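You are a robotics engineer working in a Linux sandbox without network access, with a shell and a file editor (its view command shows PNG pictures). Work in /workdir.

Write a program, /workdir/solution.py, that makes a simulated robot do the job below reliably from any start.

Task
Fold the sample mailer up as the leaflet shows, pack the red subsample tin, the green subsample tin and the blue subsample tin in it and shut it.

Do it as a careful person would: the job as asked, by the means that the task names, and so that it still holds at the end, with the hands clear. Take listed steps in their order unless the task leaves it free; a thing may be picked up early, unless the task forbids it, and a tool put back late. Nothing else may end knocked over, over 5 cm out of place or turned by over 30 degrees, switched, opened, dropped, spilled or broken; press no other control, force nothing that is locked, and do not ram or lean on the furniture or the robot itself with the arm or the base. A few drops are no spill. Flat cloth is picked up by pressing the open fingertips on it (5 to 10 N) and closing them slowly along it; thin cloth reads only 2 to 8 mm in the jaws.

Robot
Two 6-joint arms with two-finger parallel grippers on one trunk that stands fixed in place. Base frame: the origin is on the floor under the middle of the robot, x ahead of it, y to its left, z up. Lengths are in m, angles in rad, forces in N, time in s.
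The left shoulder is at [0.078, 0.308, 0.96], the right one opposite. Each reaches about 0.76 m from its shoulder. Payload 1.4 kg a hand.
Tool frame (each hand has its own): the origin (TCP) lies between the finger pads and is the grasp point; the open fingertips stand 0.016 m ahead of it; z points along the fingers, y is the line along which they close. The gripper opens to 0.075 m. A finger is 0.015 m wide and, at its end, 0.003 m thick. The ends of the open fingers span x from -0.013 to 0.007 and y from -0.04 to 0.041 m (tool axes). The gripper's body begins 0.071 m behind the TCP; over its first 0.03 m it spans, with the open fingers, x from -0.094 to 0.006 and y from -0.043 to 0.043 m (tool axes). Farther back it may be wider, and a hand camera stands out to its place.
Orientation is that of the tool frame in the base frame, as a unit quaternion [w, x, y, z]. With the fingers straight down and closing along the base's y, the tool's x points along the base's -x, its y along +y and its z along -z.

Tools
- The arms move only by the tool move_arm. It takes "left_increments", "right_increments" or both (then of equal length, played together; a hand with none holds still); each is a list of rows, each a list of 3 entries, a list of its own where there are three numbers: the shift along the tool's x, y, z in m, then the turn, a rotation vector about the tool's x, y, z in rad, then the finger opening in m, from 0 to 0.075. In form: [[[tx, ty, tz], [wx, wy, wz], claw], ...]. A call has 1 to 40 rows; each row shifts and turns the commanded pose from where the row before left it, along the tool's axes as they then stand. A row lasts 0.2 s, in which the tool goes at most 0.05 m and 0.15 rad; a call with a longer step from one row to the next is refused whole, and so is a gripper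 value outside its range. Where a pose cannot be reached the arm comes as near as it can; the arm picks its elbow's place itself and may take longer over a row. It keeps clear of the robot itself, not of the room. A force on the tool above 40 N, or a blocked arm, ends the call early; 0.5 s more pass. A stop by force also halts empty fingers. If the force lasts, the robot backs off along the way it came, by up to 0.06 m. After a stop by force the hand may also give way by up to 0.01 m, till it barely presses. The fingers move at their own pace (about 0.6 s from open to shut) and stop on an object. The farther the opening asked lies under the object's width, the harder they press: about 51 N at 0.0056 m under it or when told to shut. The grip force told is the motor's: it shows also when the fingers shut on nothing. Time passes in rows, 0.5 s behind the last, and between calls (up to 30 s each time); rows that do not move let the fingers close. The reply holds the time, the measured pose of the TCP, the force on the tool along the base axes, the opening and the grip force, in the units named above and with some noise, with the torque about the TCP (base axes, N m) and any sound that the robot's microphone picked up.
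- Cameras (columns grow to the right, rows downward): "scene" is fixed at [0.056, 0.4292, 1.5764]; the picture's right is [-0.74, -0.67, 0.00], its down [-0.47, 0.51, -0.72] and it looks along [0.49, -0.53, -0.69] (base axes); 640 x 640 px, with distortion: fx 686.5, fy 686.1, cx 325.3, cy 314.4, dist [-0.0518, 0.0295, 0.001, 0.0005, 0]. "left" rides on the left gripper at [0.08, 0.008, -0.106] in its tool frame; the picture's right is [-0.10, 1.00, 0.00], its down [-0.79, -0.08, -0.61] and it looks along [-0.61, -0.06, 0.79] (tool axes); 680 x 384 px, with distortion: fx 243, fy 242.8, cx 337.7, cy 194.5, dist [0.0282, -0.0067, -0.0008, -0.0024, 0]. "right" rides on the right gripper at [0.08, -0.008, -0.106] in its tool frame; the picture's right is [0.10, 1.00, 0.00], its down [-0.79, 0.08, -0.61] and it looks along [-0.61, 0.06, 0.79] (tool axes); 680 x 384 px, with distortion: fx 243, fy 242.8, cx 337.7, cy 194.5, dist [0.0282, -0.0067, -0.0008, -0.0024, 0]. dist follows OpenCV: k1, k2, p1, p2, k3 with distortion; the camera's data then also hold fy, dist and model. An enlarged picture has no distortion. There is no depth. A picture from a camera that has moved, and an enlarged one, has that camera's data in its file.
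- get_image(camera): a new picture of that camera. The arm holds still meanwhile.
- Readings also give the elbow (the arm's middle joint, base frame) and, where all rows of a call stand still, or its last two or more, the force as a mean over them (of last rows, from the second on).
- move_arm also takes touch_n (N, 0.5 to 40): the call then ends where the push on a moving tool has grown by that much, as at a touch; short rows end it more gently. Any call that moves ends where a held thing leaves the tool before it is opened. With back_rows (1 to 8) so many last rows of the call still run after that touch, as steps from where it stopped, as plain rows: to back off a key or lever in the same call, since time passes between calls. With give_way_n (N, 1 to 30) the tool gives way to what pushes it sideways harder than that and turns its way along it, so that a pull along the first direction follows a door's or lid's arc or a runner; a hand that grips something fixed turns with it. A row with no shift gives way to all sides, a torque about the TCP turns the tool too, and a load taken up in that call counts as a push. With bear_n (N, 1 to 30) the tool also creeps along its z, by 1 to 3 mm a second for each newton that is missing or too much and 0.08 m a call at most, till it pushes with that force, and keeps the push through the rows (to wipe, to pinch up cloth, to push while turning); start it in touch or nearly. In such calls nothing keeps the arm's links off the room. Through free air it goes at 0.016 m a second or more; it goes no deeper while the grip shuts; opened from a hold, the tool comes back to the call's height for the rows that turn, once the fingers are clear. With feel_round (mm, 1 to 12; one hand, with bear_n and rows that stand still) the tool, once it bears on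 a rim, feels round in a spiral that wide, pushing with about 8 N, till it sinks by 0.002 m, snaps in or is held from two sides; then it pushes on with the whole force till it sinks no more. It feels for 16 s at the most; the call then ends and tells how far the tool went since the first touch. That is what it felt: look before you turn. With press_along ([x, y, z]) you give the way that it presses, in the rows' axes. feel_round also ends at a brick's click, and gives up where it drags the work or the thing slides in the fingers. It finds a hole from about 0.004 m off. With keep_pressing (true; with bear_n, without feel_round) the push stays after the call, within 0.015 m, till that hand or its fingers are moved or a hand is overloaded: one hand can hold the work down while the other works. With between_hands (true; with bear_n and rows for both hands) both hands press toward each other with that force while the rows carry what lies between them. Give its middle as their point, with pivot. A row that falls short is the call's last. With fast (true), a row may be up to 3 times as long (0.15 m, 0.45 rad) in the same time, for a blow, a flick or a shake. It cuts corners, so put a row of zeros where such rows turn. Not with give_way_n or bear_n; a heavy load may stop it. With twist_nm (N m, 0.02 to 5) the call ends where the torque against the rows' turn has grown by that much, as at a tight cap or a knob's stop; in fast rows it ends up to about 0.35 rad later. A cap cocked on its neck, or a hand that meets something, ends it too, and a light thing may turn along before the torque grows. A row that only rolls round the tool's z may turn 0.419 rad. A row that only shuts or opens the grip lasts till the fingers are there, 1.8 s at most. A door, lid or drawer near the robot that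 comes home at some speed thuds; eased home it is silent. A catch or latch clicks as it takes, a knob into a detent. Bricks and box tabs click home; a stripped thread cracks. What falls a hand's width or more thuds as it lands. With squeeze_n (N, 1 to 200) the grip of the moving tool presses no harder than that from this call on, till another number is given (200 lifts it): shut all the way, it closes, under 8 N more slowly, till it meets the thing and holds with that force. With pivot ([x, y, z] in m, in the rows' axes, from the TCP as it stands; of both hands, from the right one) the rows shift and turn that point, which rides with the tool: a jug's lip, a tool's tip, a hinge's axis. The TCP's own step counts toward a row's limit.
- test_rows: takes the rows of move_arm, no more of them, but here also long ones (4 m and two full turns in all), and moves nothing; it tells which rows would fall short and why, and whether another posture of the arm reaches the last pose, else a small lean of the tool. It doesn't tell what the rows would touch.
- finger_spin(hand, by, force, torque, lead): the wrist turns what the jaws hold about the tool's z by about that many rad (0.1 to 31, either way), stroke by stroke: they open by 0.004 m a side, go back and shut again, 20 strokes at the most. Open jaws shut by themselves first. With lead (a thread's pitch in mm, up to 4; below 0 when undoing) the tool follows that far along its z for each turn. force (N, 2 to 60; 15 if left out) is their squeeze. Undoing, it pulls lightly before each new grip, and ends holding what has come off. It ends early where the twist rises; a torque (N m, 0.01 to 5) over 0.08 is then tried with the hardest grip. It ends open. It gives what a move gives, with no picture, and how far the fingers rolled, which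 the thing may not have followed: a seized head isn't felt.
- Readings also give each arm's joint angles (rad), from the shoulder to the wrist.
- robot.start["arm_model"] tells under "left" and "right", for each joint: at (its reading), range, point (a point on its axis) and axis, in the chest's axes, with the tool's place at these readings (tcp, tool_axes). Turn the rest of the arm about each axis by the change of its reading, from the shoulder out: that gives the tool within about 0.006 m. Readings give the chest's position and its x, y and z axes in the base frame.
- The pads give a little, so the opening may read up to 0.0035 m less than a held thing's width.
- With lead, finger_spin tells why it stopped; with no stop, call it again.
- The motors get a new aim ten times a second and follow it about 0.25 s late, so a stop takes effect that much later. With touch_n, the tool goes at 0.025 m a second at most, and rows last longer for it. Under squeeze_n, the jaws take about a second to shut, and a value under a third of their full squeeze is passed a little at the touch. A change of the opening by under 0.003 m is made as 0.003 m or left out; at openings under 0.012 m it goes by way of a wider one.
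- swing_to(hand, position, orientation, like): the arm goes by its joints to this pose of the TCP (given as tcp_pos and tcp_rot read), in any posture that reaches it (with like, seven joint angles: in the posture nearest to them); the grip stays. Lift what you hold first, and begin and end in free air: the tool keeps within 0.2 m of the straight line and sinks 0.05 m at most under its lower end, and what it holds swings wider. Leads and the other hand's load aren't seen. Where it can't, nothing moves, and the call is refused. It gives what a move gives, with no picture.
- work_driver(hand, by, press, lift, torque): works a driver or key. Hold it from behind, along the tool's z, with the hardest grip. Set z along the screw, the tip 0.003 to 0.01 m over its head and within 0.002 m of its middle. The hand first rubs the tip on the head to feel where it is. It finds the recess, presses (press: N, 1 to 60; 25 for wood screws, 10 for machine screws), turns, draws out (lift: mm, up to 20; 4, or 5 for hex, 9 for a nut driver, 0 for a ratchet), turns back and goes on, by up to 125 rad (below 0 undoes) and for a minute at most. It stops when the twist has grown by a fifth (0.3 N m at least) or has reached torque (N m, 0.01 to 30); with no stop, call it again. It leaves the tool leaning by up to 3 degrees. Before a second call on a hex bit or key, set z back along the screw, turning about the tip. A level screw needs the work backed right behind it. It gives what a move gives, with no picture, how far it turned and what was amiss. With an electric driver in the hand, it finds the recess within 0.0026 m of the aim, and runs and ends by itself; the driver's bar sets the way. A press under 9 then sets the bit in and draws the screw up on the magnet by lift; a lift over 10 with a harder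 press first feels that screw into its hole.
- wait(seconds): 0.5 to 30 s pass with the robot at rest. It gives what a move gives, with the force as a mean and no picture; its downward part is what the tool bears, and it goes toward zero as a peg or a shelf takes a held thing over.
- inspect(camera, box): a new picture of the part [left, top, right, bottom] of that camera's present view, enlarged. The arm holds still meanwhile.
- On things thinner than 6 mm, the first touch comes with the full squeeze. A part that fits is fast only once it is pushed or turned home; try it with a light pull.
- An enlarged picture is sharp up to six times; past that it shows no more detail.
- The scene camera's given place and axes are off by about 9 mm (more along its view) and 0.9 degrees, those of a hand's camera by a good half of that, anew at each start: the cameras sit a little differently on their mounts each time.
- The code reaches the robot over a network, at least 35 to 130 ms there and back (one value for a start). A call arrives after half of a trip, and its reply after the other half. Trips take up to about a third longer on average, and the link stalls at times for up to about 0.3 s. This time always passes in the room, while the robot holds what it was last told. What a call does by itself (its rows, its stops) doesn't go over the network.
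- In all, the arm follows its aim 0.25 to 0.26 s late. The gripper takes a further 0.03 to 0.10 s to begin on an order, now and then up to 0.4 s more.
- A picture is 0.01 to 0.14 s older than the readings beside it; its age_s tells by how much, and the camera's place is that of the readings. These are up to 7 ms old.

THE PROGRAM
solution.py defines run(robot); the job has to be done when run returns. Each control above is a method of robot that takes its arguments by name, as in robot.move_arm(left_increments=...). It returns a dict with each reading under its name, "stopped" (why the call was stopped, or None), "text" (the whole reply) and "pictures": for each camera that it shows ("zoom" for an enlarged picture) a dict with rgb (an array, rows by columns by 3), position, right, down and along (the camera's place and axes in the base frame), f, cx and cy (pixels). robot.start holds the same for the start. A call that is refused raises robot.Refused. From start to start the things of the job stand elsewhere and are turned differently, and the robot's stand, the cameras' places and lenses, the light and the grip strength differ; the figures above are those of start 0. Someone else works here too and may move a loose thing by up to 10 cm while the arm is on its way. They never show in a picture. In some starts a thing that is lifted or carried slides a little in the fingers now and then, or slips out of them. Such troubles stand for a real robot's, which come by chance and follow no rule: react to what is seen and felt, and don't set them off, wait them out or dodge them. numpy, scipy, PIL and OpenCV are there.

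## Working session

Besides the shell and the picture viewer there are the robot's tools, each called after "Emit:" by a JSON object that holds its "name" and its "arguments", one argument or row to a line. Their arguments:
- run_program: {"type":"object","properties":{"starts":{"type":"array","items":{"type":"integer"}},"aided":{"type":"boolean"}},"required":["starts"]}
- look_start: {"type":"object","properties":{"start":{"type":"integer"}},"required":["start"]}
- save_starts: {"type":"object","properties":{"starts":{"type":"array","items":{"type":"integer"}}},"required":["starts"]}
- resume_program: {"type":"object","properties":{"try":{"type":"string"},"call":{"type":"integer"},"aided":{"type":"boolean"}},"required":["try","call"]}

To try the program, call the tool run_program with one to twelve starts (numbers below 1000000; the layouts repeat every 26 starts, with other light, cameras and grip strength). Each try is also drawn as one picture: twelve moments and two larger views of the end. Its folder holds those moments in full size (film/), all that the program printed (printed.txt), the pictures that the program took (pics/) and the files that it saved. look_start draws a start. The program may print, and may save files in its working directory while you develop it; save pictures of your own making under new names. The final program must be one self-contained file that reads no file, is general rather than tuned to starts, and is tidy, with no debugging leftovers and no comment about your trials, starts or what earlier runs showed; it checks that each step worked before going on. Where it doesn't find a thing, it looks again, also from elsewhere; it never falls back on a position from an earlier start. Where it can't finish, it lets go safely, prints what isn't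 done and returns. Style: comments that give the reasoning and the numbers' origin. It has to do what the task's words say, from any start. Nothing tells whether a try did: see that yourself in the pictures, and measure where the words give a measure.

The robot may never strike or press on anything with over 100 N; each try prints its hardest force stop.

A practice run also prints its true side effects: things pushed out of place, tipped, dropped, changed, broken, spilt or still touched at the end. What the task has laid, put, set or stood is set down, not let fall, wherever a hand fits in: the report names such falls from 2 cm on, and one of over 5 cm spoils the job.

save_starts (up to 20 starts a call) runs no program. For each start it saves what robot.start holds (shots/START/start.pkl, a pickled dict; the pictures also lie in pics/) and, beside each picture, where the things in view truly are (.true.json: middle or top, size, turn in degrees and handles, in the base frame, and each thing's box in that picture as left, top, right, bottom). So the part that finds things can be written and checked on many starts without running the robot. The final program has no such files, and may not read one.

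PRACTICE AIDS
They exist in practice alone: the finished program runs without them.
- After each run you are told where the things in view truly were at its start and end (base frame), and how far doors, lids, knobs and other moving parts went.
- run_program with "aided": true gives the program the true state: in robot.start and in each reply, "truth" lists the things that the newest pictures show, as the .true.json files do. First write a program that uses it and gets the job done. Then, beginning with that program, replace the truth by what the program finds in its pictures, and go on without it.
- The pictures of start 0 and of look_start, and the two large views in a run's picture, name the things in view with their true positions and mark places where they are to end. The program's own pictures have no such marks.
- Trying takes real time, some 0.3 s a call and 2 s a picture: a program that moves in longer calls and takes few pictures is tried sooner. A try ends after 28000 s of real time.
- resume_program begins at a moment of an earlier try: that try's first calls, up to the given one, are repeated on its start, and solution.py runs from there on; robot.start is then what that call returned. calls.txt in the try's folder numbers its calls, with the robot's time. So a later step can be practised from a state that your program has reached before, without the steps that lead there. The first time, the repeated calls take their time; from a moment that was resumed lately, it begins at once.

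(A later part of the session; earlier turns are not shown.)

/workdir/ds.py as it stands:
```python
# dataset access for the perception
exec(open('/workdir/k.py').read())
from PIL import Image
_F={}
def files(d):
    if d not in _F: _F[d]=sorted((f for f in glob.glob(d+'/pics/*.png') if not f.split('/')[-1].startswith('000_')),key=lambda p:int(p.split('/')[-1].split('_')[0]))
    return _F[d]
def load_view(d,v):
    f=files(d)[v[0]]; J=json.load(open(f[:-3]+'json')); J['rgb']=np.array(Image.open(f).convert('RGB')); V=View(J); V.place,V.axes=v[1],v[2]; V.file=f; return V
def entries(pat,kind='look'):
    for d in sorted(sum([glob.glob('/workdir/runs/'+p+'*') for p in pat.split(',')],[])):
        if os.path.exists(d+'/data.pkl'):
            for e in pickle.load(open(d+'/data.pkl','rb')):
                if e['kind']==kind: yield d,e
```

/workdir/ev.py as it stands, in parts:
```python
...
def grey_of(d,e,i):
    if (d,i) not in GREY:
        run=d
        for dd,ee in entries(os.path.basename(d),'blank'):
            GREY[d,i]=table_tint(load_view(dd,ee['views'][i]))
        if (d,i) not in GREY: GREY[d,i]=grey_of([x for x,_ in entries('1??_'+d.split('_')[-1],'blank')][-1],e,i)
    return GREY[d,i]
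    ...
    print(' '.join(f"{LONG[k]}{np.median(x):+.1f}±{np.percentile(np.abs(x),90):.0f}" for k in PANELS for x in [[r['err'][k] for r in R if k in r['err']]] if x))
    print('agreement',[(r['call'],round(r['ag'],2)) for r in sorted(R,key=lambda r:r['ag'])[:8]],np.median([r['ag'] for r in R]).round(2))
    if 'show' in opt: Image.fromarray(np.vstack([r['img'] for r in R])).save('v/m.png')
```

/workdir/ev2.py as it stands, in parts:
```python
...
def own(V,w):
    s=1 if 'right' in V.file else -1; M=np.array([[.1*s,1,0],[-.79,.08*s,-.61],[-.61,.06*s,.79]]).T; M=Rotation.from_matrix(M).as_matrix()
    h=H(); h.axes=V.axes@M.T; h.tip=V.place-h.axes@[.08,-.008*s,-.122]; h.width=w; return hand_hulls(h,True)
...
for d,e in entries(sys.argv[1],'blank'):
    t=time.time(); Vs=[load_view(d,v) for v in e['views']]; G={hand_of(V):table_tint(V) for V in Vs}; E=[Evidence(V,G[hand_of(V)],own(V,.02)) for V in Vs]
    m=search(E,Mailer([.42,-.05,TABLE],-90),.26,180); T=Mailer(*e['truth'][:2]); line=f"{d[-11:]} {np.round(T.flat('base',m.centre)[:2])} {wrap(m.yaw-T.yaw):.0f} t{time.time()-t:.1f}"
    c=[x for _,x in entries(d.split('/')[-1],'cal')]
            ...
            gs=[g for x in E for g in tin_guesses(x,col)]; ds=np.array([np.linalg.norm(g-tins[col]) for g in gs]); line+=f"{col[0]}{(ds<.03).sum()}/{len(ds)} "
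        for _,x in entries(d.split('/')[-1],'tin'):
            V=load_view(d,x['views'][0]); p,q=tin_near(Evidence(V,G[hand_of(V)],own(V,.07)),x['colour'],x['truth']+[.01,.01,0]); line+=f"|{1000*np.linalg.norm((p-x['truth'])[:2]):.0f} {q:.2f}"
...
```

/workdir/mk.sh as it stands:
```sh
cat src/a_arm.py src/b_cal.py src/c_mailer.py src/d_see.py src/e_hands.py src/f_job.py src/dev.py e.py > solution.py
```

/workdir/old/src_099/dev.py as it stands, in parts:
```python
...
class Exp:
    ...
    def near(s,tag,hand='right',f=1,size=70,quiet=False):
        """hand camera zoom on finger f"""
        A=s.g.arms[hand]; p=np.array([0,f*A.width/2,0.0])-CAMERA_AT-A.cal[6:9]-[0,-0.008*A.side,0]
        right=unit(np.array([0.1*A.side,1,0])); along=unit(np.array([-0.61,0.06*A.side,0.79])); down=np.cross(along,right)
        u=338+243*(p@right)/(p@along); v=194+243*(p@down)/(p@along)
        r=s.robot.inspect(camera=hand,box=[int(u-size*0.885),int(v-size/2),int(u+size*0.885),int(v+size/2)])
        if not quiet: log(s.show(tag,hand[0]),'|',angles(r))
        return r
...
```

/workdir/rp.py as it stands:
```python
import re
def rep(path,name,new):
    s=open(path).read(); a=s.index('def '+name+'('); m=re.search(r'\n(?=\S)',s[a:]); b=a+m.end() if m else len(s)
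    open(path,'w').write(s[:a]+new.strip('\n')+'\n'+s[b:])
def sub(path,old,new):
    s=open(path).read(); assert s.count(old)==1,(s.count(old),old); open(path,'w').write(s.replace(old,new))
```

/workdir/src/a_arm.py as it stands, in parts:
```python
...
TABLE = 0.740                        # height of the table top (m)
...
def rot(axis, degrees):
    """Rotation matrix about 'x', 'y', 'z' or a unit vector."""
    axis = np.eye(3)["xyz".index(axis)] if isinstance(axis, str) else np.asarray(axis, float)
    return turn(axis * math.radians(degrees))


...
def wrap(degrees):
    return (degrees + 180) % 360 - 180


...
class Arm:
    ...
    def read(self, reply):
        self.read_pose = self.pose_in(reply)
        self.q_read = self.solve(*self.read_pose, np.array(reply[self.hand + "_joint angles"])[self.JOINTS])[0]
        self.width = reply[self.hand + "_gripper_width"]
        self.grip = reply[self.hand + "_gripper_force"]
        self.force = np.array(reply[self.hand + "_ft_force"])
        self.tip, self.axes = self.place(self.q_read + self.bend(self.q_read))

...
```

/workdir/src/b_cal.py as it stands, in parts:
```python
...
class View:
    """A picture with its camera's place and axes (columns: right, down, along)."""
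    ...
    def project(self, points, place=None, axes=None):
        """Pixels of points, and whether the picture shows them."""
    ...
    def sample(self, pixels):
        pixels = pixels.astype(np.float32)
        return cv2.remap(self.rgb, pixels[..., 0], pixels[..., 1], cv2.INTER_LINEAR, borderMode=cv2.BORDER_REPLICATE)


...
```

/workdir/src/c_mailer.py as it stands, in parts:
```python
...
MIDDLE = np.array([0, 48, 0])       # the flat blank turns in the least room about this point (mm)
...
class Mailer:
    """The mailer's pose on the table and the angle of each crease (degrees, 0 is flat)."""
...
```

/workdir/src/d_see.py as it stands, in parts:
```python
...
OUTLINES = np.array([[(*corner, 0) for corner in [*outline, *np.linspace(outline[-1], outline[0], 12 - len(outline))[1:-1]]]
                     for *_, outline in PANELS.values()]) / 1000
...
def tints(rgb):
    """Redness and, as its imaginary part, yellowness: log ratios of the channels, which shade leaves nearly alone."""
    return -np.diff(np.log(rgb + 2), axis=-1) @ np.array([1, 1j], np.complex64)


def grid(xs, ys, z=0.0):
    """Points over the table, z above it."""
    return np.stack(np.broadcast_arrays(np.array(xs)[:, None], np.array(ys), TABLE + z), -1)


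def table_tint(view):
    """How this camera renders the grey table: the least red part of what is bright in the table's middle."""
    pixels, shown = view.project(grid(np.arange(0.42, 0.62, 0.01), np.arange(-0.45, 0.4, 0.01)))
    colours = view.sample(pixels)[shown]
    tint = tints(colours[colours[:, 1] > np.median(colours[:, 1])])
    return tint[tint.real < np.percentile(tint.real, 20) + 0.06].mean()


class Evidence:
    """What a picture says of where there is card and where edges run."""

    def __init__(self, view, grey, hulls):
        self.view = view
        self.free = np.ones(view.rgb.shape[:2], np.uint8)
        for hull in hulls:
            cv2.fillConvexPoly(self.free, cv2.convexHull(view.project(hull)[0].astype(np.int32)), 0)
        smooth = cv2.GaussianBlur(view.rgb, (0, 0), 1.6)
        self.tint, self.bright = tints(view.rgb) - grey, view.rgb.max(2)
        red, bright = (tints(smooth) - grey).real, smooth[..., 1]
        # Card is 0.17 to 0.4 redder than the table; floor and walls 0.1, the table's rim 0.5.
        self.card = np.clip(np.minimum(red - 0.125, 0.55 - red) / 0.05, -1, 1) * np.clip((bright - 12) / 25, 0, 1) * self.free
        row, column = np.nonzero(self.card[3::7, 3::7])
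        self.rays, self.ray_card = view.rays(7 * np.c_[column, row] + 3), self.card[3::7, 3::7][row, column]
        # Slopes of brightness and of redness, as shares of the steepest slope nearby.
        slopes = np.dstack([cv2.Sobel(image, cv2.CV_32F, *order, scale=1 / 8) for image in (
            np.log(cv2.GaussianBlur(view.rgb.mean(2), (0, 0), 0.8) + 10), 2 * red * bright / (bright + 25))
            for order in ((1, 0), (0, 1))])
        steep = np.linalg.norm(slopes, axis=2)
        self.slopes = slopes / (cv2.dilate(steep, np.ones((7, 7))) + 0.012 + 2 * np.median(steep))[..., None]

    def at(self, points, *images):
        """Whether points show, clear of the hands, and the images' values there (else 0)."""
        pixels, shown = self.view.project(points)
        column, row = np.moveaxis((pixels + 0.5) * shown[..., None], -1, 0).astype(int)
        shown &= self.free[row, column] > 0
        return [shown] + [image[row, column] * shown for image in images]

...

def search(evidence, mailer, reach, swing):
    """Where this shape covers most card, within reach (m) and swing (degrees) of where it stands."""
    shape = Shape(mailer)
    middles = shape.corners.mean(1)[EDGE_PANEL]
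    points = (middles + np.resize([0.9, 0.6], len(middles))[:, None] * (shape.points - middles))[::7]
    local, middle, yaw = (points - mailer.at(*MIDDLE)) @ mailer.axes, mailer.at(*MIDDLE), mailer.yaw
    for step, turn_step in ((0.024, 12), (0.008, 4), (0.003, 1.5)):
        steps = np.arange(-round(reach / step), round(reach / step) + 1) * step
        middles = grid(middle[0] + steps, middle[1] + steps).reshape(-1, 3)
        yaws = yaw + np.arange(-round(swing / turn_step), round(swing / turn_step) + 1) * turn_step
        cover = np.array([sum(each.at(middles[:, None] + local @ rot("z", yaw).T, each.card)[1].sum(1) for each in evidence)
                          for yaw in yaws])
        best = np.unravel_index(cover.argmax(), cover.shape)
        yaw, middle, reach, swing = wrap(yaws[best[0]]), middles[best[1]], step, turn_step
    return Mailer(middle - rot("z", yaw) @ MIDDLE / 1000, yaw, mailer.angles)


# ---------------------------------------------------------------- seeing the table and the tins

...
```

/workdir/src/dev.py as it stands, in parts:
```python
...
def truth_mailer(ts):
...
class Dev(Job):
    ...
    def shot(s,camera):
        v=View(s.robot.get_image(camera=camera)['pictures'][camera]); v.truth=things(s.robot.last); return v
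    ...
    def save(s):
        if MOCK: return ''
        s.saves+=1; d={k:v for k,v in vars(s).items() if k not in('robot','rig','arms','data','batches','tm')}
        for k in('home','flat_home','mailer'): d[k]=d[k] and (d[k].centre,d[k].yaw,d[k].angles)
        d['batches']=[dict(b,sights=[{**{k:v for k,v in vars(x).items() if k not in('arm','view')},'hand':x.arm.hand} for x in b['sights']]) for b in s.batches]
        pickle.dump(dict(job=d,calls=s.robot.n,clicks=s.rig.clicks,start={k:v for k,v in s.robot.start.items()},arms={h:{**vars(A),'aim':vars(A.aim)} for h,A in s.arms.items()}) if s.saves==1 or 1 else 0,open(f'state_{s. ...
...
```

View /workdir/v/m.png

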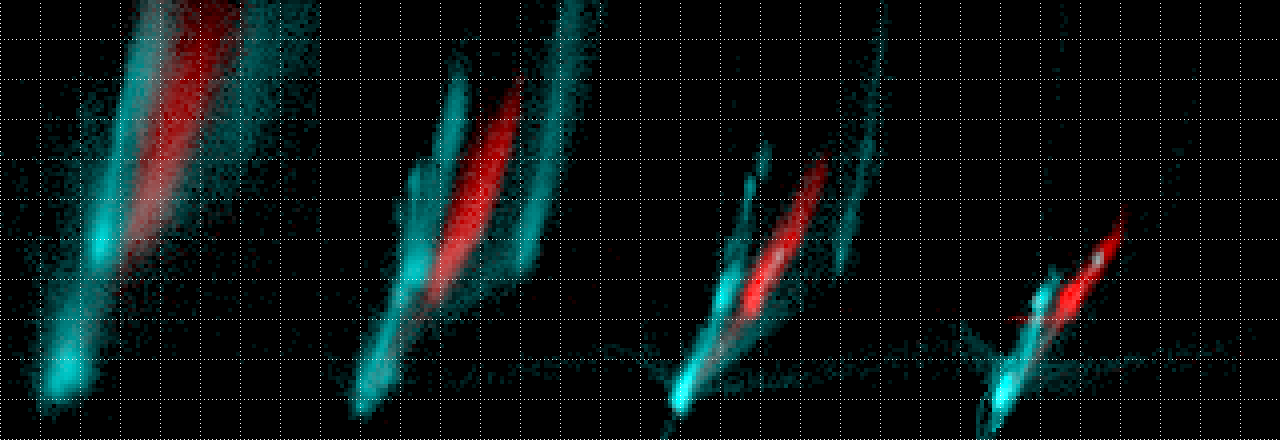

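```bash
cd /workdir && cat > /tmp/p.py <<'EOF'
exec(open('/workdir/rp.py').read())
f='src/d_see.py'
sub(f,'''        red, bright = (tints(smooth) - grey).real, smooth[..., 1]
        # Card is 0.17 to 0.4 redder than the table; floor and walls 0.1, the table's rim 0.5.
        self.card = np.clip(np.minimum(red - 0.125, 0.55 - red) / 0.05, -1, 1) * np.clip((bright - 12) / 25, 0, 1) * self.free
''','''        tint, bright = tints(smooth) - grey, smooth[..., 1]
        # By this measure card is 0.09 to 0.2 browner than the table; floor and walls 0.04, the table's rim 0.3.
        brown = tint.real - 0.3 * tint.imag
        self.card = np.clip(np.minimum(brown - 0.06, 0.24 - brown) / 0.025, -1, 1) * np.clip((bright - 12) / 25, 0, 1) * self.free
''')
sub(f,'2 * red * bright / (bright + 25)','2 * tint.real * bright / (bright + 25)')
s=open(f).read()
a=s.index("def search(evidence, mailer"); b=s.index("# ---------------------------------------------------------------- seeing the table")
s=s[:a]+'''def find_flat(evidence, near, reach, swing):
    """Where the flat blank covers most card, within reach (m) and swing (degrees) of a pose.

    The cameras need not be calibrated: each may see it 20 mm from where the others do.
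    """
    step, half, count = 0.005, 56, round(reach / 0.005)
    offsets = np.arange(-half - count, half + count + 1) * step
    table = grid(*(near.at(*MIDDLE)[:2, None] + offsets))
    maps = [each.at(table, each.card)[1].astype(np.float32) for each in evidence]
    best = -np.inf, None, None
    for yaw in near.yaw + np.arange(-swing, swing + 1, 3):
        blank = np.zeros((2 * half + 1,) * 2, np.float32)
        for corners in (OUTLINES - MIDDLE / 1000) @ rot("z", yaw).T:
            cv2.fillConvexPoly(blank, np.round(corners[:, 1::-1] / step + half).astype(np.int32), 1)
        covers = [cv2.matchTemplate(each, blank, cv2.TM_CCORR) for each in maps]
        cover = sum(0.2 * each + 0.8 * cv2.dilate(each, np.ones((9, 9))) for each in covers)
        best = max(best, (cover.max(), wrap(yaw), np.unravel_index(cover.argmax(), cover.shape)))
    cover, yaw, (row, column) = best
    if cover < 0.25 * blank.sum():
        return None
    return Mailer(table[row + half, column + half] - rot("z", yaw) @ MIDDLE / 1000, yaw)


'''+s[b:]
open(f,'w').write(s)
sub('ev2.py',"m=search(E,Mailer([.42,-.05,TABLE],-90),.26,180)","m=find_flat(E,Mailer([.40,-.05,TABLE],-90),.28,180)")
sub('ev2.py',"own(V,.02)","own(V,.04)")
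sub('ev2.py',"        for _,x in entries(d.split('/')[-1],'tin'):","        line+=' '.join('%.0f,%.0f'%(1000*np.linalg.norm(f.centre-B.centre),wrap(f.yaw-B.yaw)) if f else '-' for f in (find_flat([x],Mailer(B.at(20,20,0),B.yaw+4),.1,15) for x in E))\n        for _,x in []:")
EOF
python3 /tmp/p.py && timeout 500 python3 ev2.py 105,106,108,114; cat > /tmp/t.py <<'EOF'
import sys; sys.argv=['','none']
exec(open('/workdir/ev2.py').read())
for n in range(26):
    st=shot(n); T=Mailer(*truth_mailer(st['truth'])[:2]); E=[]
    for c in ('left','right','scene'):
        V=View(st['pictures'][c]); V.file=c; E.append(Evidence(V,table_tint(V),own(V,.075) if c!='scene' else []))
    print(n,*['%.0f,%.0f'%(1000*np.linalg.norm(f.centre-T.centre),wrap(f.yaw-T.yaw)) if f else '-' for f in (find_flat(x,Mailer([.40,-.05,TABLE],-90),.28,180) for x in (E,E[:2],E[2:]))],end=' | ')
EOF
python3 /tmp/t.py
```

```text
/105_start0 [  2. -14.] -2 t0.5 edge3 r5/6 g5/6 b4/4 5,-2 2,1 6,1 2,1 1,-2 2,1 3,1 3,1
105_start15 [ 12. -10.] -2 t0.5 edge2 r4/5 g5/5 b3/3 5,1 5,1 5,1 3,1 5,1 5,1 3,1 2,1
105_start16 [11. 18.] 3 t0.5 edge-14 r0/0 g6/6 b3/3 5,1 5,1 2,1 3,1 2,1 2,1 6,1 6,1
/106_start0 [15.  6.] 1 t0.5 edge3 r5/6 g5/6 b4/4 6,-2 2,1 6,1 2,1 1,-2 2,1 3,1 3,1
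106_start13 [ 16. -25.] -2 t0.5 edge-2 r0/0 g1/1 b4/4 8,1 8,1 8,1 2,1 2,1 2,1 4,1 2,1
106_start15 [  9. -31.] -2 t0.5 edge2 r3/4 g5/5 b3/3 5,1 5,1 5,1 3,1 5,1 5,1 3,1 2,1
108_start13 [ 16. -25.] -2 t0.5 edge-2 r0/0 g1/1 b4/4 8,1 8,1 7,1 2,1 2,1 2,1 4,1 2,1
108_start14 [-10. -20.] -2 t0.5 edge12 r3/3 g5/6 b3/3 4,1 21,1 107,4 2,1 5,1 4,1 2,1 7,1
108_start15 [  9. -31.] -2 t0.5 edge2 r3/4 g5/5 b3/3 5,1 5,1 5,1 3,1 5,1 5,1 3,1 2,1
114_start14 [-10. -20.] -2 t0.5 edge6 r4/4 g6/6 b3/3 2,-2 5,1 4,1 4,1 5,1 4,1 9,-2 4,-2
114_start15 [  9. -31.] -2 t0.5 edge2 r3/4 g5/5 b3/3 5,1 5,1 5,1 3,1 5,1 5,1 3,1 2,1
0 20,-2 5,-2 31,-2 | 1 9,-1 13,2 25,-1 | 2 11,-2 11,-2 17,-2 | 3 6,-1 8,2 11,-1 | 4 15,-1 7,-1 21,-1 | 5 7,2 33,2 13,2 | 6 - - - | 7 12,-2 8,-2 36,1 | 8 16,-1 31,-1 25,-1 | 9 20,-2 39,-5 12,1 | 10 11,1 18,1 6,1 | 11 16,-2 17,-2 7,2 | 12 3,-1 5,2 8,-1 | 13 21,1 30,-2 17,1 | 14 17,1 33,1 30,1 | 15 8,1 15,-2 13,1 | 16 21,3 15,3 31,0 | 17 1,-0 31,-0 21,-0 | 18 19,-2 28,-4 19,2 | 19 11,3 10,-0 25,-0 | 20 9,-2 9,-2 - | 21 15,-2 15,-2 - | 22 9,-2 8,-2 13,1 | 23 10,2 24,2 15,-1 | 24 12,-0 19,-0 9,-0 | 25 10,-0 25,-3 13,-0 | 
```

```bash
cd /workdir && cat > /tmp/t.py <<'EOF'
import sys; sys.argv=['','none']
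exec(open('/workdir/ev2.py').read())
rows=[]
for n in range(26):
    st=shot(n); T=Mailer(*truth_mailer(st['truth'])[:2]); o=[]; row=[]
    for c in ('left','right','scene'):
        V=View(st['pictures'][c]); V.file=c; g=table_tint(V); E=Evidence(V,g,own(V,.075) if c!='scene' else [])
        s,t,b=E.at(np.array([T.at(u,v,0) for u in range(-60,61,10) for v in range(-30,190,10)]),E.tint,E.bright); s&=b>70
        t=np.median(t[s].real)+1j*np.median(t[s].imag) if s.sum()>30 else np.nan; o.append(f'{100*(t.real-.3*t.imag):.0f}/{100*t.imag:.0f}')
        if c!='scene': row+=[cv2.resize(x,(340,192)) for x in (V.picture['rgb'],np.dstack([(E.card*127+128).astype(np.uint8)]*3))]
    print(n,*o,end=' | ')
    if n in(6,21): rows.append(np.hstack(row))
Image.fromarray(np.vstack(rows)).save('v/m.png')
EOF
python3 /tmp/t.py
```

```text
0 8/22 9/24 9/26 | 1 9/26 9/26 10/27 | 2 8/21 10/22 9/26 | 3 8/26 8/25 8/26 | 4 8/26 9/26 8/27 | 5 8/25 8/24 8/27 | 6 2/4 8/26 4/14 | 7 8/23 8/25 9/25 | 8 9/25 9/25 9/26 | 9 8/24 8/26 8/25 | 10 8/26 8/25 8/26 | 11 9/25 9/26 8/26 | 12 10/26 10/25 9/26 | 13 nan/0 9/25 8/25 | 14 8/24 8/26 8/27 | 15 9/25 9/24 9/25 | 16 10/23 9/24 9/24 | 17 9/24 9/23 9/24 | 18 8/26 8/26 8/27 | 19 9/24 8/25 8/25 | 20 9/23 8/25 8/26 | 21 8/26 8/27 8/27 | 22 9/25 9/25 8/26 | 23 9/25 9/25 9/27 | 24 9/23 9/24 9/26 | 25 9/22 9/24 10/26 | 
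```

View /workdir/v/m.png

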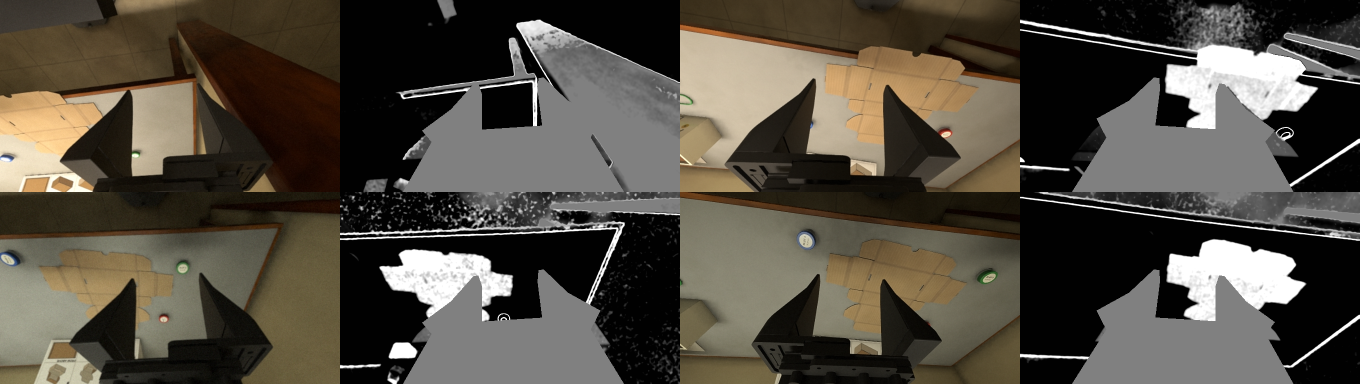

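```bash
cd /workdir && cat > /tmp/p.py <<'EOF'
exec(open('/workdir/rp.py').read())
f='src/d_see.py'
s=open(f).read()
a=s.index("def table_tint(view):"); b=s.index("class Evidence:")
s=s[:a]+'''def table_tint(views):
    """How a camera renders the grey table: the commonest tint near neutral in the table's middle."""
    colours = []
    for view in views:
        pixels, shown = view.project(grid(np.arange(0.42, 0.62, 0.01), np.arange(-0.45, 0.4, 0.01)))
        colours.append(view.sample(pixels)[shown])
    colours = np.concatenate(colours)
    tint, grey = tints(colours[(colours.min(1) > 65) & (colours.max(1) < 235)]), 0.03 + 0.1j
    for window in (0.2, 0.15, 0.1, 0.07):
        grey = np.append(tint[np.abs(tint - grey) < window], grey).mean()
    return np.complex64(grey)


'''+s[b:]
open(f,'w').write(s)
sub(f,'''        self.card = np.clip(np.minimum(brown - 0.06, 0.24 - brown) / 0.025, -1, 1) * np.clip((bright - 12) / 25, 0, 1) * self.free
''','''        exposed = np.clip(np.minimum(bright - 12, 252 - smooth[..., 0]) / 25, 0, 1)
        self.card = np.clip(np.minimum(brown - 0.055, 0.24 - brown) / 0.025, -1, 1) * exposed * self.free
''')
sub('ev.py',"table_tint(load_view(dd,ee['views'][i]))","table_tint([load_view(dd,ee['views'][i])])")
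sub('ev2.py',"table_tint(V)","table_tint([V])")
EOF
python3 /tmp/p.py; cat > /tmp/t.py <<'EOF'
import sys; sys.argv=['','none']
exec(open('/workdir/ev2.py').read())
G=[]
for n in range(26):
    st=shot(n); T=Mailer(*truth_mailer(st['truth'])[:2]); E=[]
    for c in ('left','right','scene'):
        V=View(st['pictures'][c]); V.file=c; G.append(table_tint([V])); E.append(Evidence(V,G[-1],own(V,.075) if c!='scene' else []))
    print(n,*['%.0f,%.0f'%(1000*np.linalg.norm(f.centre-T.centre),wrap(f.yaw-T.yaw)) if f else '-' for f in (find_flat(x,Mailer([.40,-.05,TABLE],-90),.28,180) for x in (E[:2],))],end=' | ')
G=np.array(G); print(np.percentile(G.real,[0,10,50,90,100]).round(2),np.percentile(G.imag,[0,10,50,90,100]).round(2))
EOF
python3 /tmp/t.py;  timeout 500 python3 ev.py 114,111,108,106
```

```text
0 5,-2 | 1 13,2 | 2 11,-2 | 3 3,2 | 4 7,-1 | 5 28,2 | 6 21,-2 | 7 8,-2 | 8 31,-1 | 9 39,-5 | 10 18,1 | 11 12,-2 | 12 5,2 | 13 30,-2 | 14 33,1 | 15 15,-2 | 16 15,3 | 17 26,-0 | 18 28,-4 | 19 10,-0 | 20 9,-2 | 21 15,-2 | 22 8,-2 | 23 24,2 | 24 19,-0 | 25 25,-3 | [-0.03  0.    0.04  0.08  0.11] [0.05 0.09 0.13 0.17 0.2 ]
106_start15 272 [-1.6 -0.6  0.2]  rbe-20+98 |  ts1 ag0.70
111_start15 458 [-1.9  0.8 -0.3]  lwt74+9 liw67-9 lbe89-8 | bw=80 ts-42 ag0.89
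111_start15 469 [0.3 0.3 0.3]  liw111-44 | bw=85 ts-50 ag0.81
114_start14 393 [-0.   1.3 -0.2]  lwt98-9 liw41+11 |  ts-18 ag0.87
114_start15 395 [ 1.1  0.6 -0.4]  lwt60+16 liw75-16 llw22-22 |  ts-16 ag0.88
114_start15 415 [-1.5  0.1 -0. ]  liw73-10 | low=51 lwt=48 ts-39 ag0.92
142 pose [ 0.7  0.1 -0.1] [1.3 0.9 0.2] time 3.2
fw-0.3±1 bw+0.2±1 l+0.1±1 tf+0.6±1 rfe-0.1±2 rbe+0.0±1 row+0.1±1 rwt-0.1±1 riw-0.2±1 rlw-0.3±1 lfe+0.2±1 lbe+0.3±2 low+0.4±1 lwt+0.1±1 liw-0.1±2 llw+0.1±1
agreement [(272, np.float64(0.7)), (268, np.float64(0.79)), (188, np.float64(0.8)), (291, np.float64(0.8)), (162, np.float64(0.81)), (469, np.float64(0.81)), (245, np.float64(0.81)), (245, np.float64(0.82))] 0.92
```

```bash
cd /workdir && sed -i "s/\[(r\['call'\],round(r\['ag'\],2))/[(r['call'],float(round(r['ag'],2)))/" ev.py && timeout 500 python3 ev.py 114,111,108,106 noise=45 sel=::3 | cut -c1-140
```

```text
106_start13 188 [ -0.8 -49.1  13.9]  fw50-26 |  ts235 ag0.16
106_start15 125 [ -75.9 -101.2    0.4]   | bw=15 ts502 ag0.32
111_start15 273 [-1.9 15.  -5.6]  fw89-30 lbe-26+31 |  ts173 ag0.54
111_start15 458 [ 26.3 -20.8  22.6]  lwt74+8 low88-8 liw67-10 lbe89-10 |  ts111 ag0.34
114_start14 127 [-48.4 -64.2   3.9]   |  ts327 ag0.21
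114_start14 227 [ 4.   8.6 -2.8]  fw88-20 |  ts160 ag0.61
114_start15 418 [-1.4  2.7 -0.1]  lbe82+9 | low=51 ts-70 ag0.87
48 pose [-1.5 -4.2  0.6] [13.5 18.6  3.9] time 3.7
fw-0.5±4 bw+0.5±1 l+0.4±2 tf+0.8±3 rfe-0.5±2 rbe-0.2±2 row-0.2±2 rwt-0.4±3 riw-0.3±2 rlw-0.3±1 lfe+0.2±3 lbe+0.2±5 low+0.0±2 lwt+0.3±3 liw+0
agreement [(188, 0.16), (127, 0.21), (125, 0.32), (458, 0.34), (273, 0.54), (227, 0.61), (162, 0.77), (361, 0.8)] 0.91
```

```bash
cd /workdir && cat mock.py | head -80; cat last.sh; cat rp.py
```

```text
"""python3 mock.py starts [opts]: v verbose, c clearances, f full calibration aims, x=..,y=..,w=.. home"""
import sys,pickle,json,os,copy,traceback
src=open('solution.py').read(); geo=open('geo.py').read(); os.makedirs('/tmp/mock',exist_ok=True); os.chdir('/tmp/mock'); G={}; exec(compile(src,'solution.py','exec'),G); exec(geo,G)
import numpy as np
from scipy.spatial.transform import Rotation as Rot
from scipy.spatial import cKDTree
opt=dict((a.split('=')+[1])[:2] for a in sys.argv[2:])
G['log']=lambda *a:None; G['steady_sight']=G['Sight']
class Mock:
    class Refused(Exception): pass
    def __init__(s,n):
        s.start=pickle.load(open(f'/workdir/shots/{n}/start.pkl','rb')); s.verbose='v' in opt; s.full='f' in opt
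        s.start['truth']=json.load(open(f'/workdir/shots/{n}/pics/000_scene.true.json'))['things']; s.start['pictures']['zoom']=s.start['pictures']['left']
        s.K={h:G['Arm'](s.start,h) for h in ('left','right')}; s.q={h:s.K[h].zero.copy() for h in s.K}; s.qc=copy.deepcopy(s.q)
        s.cmd={h:(np.array(s.start[h+'_tcp_pos']),s.K[h].read_pose[1]) for h in s.K}; s.rep=dict(s.start); s.n=0; s.t=0; s.rows=0
    def move_arm(s,**kw):
        s.n+=1; s.rep=dict(s.rep); name=[f.name for f in traceback.extract_stack()]
        for h in s.K:
            rows=kw.get(h+'_increments')
            if not rows: continue
            p,R=s.cmd[h]
            for t,w,g in rows:
                assert np.linalg.norm(t)<=0.05 and np.linalg.norm(w)<=0.15
                p=p+R@t; R=R@Rot.from_rotvec(w).as_matrix()
            s.q[h]=job.arms[h].q.copy()
            s.cmd[h]=(p,R); a,A=s.K[h].chain(s.q[h])[:2]
            s.rep[h+'_tcp_pos']=a.tolist(); s.rep[h+'_tcp_rot']=Rot.from_matrix(A).as_quat()[[3,0,1,2]].tolist(); s.rep[h+'_gripper_width']=0.041 if 'pick_tin' in name and g==0 else g
            s.rep[h+'_joint angles']=np.insert(s.q[h],2,0).tolist(); n=len(rows)
        s.rep['heard']='click' if 'latch' in name else None
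        s.t+=n*0.2+0.6; s.rep['time']=s.t; s.rows+=n
        return s.rep
    def wait(s,seconds): s.t+=seconds; return s.rep
    def inspect(s,camera,box): return dict(pictures={'zoom':s.start['pictures'][camera]},truth=s.start['truth'])
    def get_image(s,camera): return dict(pictures={camera:s.start['pictures'][camera]},truth=s.start['truth'])
found={}; LOW=[]; last={}
def note(key,val,txt):
    if key not in found or val<found[key][0]: found[key]=(val,txt)
_cf=G['Arm'].command_for; _fold=G['Mailer'].folded; _init=G['Aim'].__init__
def command_for(arm,aim):
    r=_cf(arm,aim); st=[f.name for f in traceback.extract_stack()]; fn=[n for n in st[st.index('attempt')+2:] if n not in('move','_logged','command_for','<lambda>','<dictcomp>')] if 'attempt' in st else ['?']
    where=st[st.index('attempt')+2][:10]+'>'+'/'.join(fn[-2:])+':'+arm.hand[0]
    if arm.leant>1: note((where,'lean'),-arm.leant,f'{arm.leant:.0f}')
    if 'c' in opt and job.mailer is not None:
        C=G['arm_cloud'](arm,arm.q+arm.bend(arm.q),aim.opening); al=np.concatenate(list(C.values())); last[arm.hand]=al[::2]
        if al[:,1].max()>0.42: note((where,'ymax'),-al[:,1].max(),f'{al[:,1].max():.3f}')
        sh=np.linalg.norm(np.maximum(0,np.c_[al[:,0]-0.165,al[:,2]-0.855,0.78-al[:,2]]),axis=1).min()*1000
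        if sh<20: note((where,'shelf'),sh,f'{sh:.0f}')
        if job.stage>=2 and job.stage!=9: LOW.append(job.home.flat('base',al[al[:,2]<0.74+0.026]))
        if len(last)==2:
            d=cKDTree(last['left']).query(last['right'],distance_upper_bound=0.04)[0].min()*1000
            if d<30: note((where,'LR'),d,f'{d:.0f}')
        if 'pack' in st and 'travel' not in fn:
            for n in G['PANELS']:
                d=G['pdist'](job.mailer,n,al)
                if d<10 and n!='base': note((where,n),d,f'{d:.0f}')
        if 'travel' in fn:
            m=TRUE.get('m') or job.mailer
            for n in G['PANELS']:
                d=G['pdist'](m,n,al)
                if d<10: note((where,n),d,f'{d:.0f}')
            z=(al[:,2].min()-0.74)*1000
            if z<26: note((where,'table'),z,f'{z:.0f}')
    return r
G['Arm'].command_for=command_for; TRUE={}
_look=G['Folder'].look
def look(s,expected=(),stay=()):
    TRUE['m']=s.mailer.folded(dict(expected)); r=_look(s,expected,stay); TRUE.clear(); return r
G['Folder'].look=look
_survey=G['Job'].survey
def survey(s):
    _survey(s); h=s.home
    s.home=G['Mailer']([float(opt.get('x',h.centre[0])),float(opt.get('y',h.centre[1])),0.74],float(opt.get('w',h.yaw)))
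    if 'x' in opt or 'y' in opt or 'w' in opt: s.flat_home=s.home
G['Job'].survey=survey
for n in (range(26) if sys.argv[1]=='all' else sys.argv[1].split(',')):
    m=Mock(int(n)); job=G['begin'](m); found.clear()
    try: job.go(int(opt.get('last',99))); print(n,'ok calls',job.robot.n,'time',round(m.t),'rows',m.rows,'pics',job.robot.pics)
    except G['Trouble'] as e: print(n,job.what,':',e,[f.name for f in traceback.extract_tb(e.__traceback__)][5:])
    by={}
    for (w,k),(v,t) in found.items(): by.setdefault(w,[]).append(f'{k} {t}')
# last.sh [run] : compact logs
n=${1:-$(ls -d runs/* | sort | tail -1 | cut -d_ -f1 | cut -d/ -f2)}; for d in runs/${n}_*; do echo "== $d"; cat $d/log.txt 2>/dev/null | tr '\n' '~' | sed 's/~   */ | /g; s/a held thing[^|~]*/held-left/g' | tr '~' '\n' | cut -c1-${2:-330} | tail -${3:-100}; done
import re
def rep(path,name,new):
    s=open(path).read(); a=s.index('def '+name+'('); m=re.search(r'\n(?=\S)',s[a:]); b=a+m.end() if m else len(s)
    open(path,'w').write(s[:a]+new.strip('\n')+'\n'+s[b:])
def sub(path,old,new):
    s=open(path).read(); assert s.count(old)==1,(s.count(old),old); open(path,'w').write(s.replace(old,new))
```

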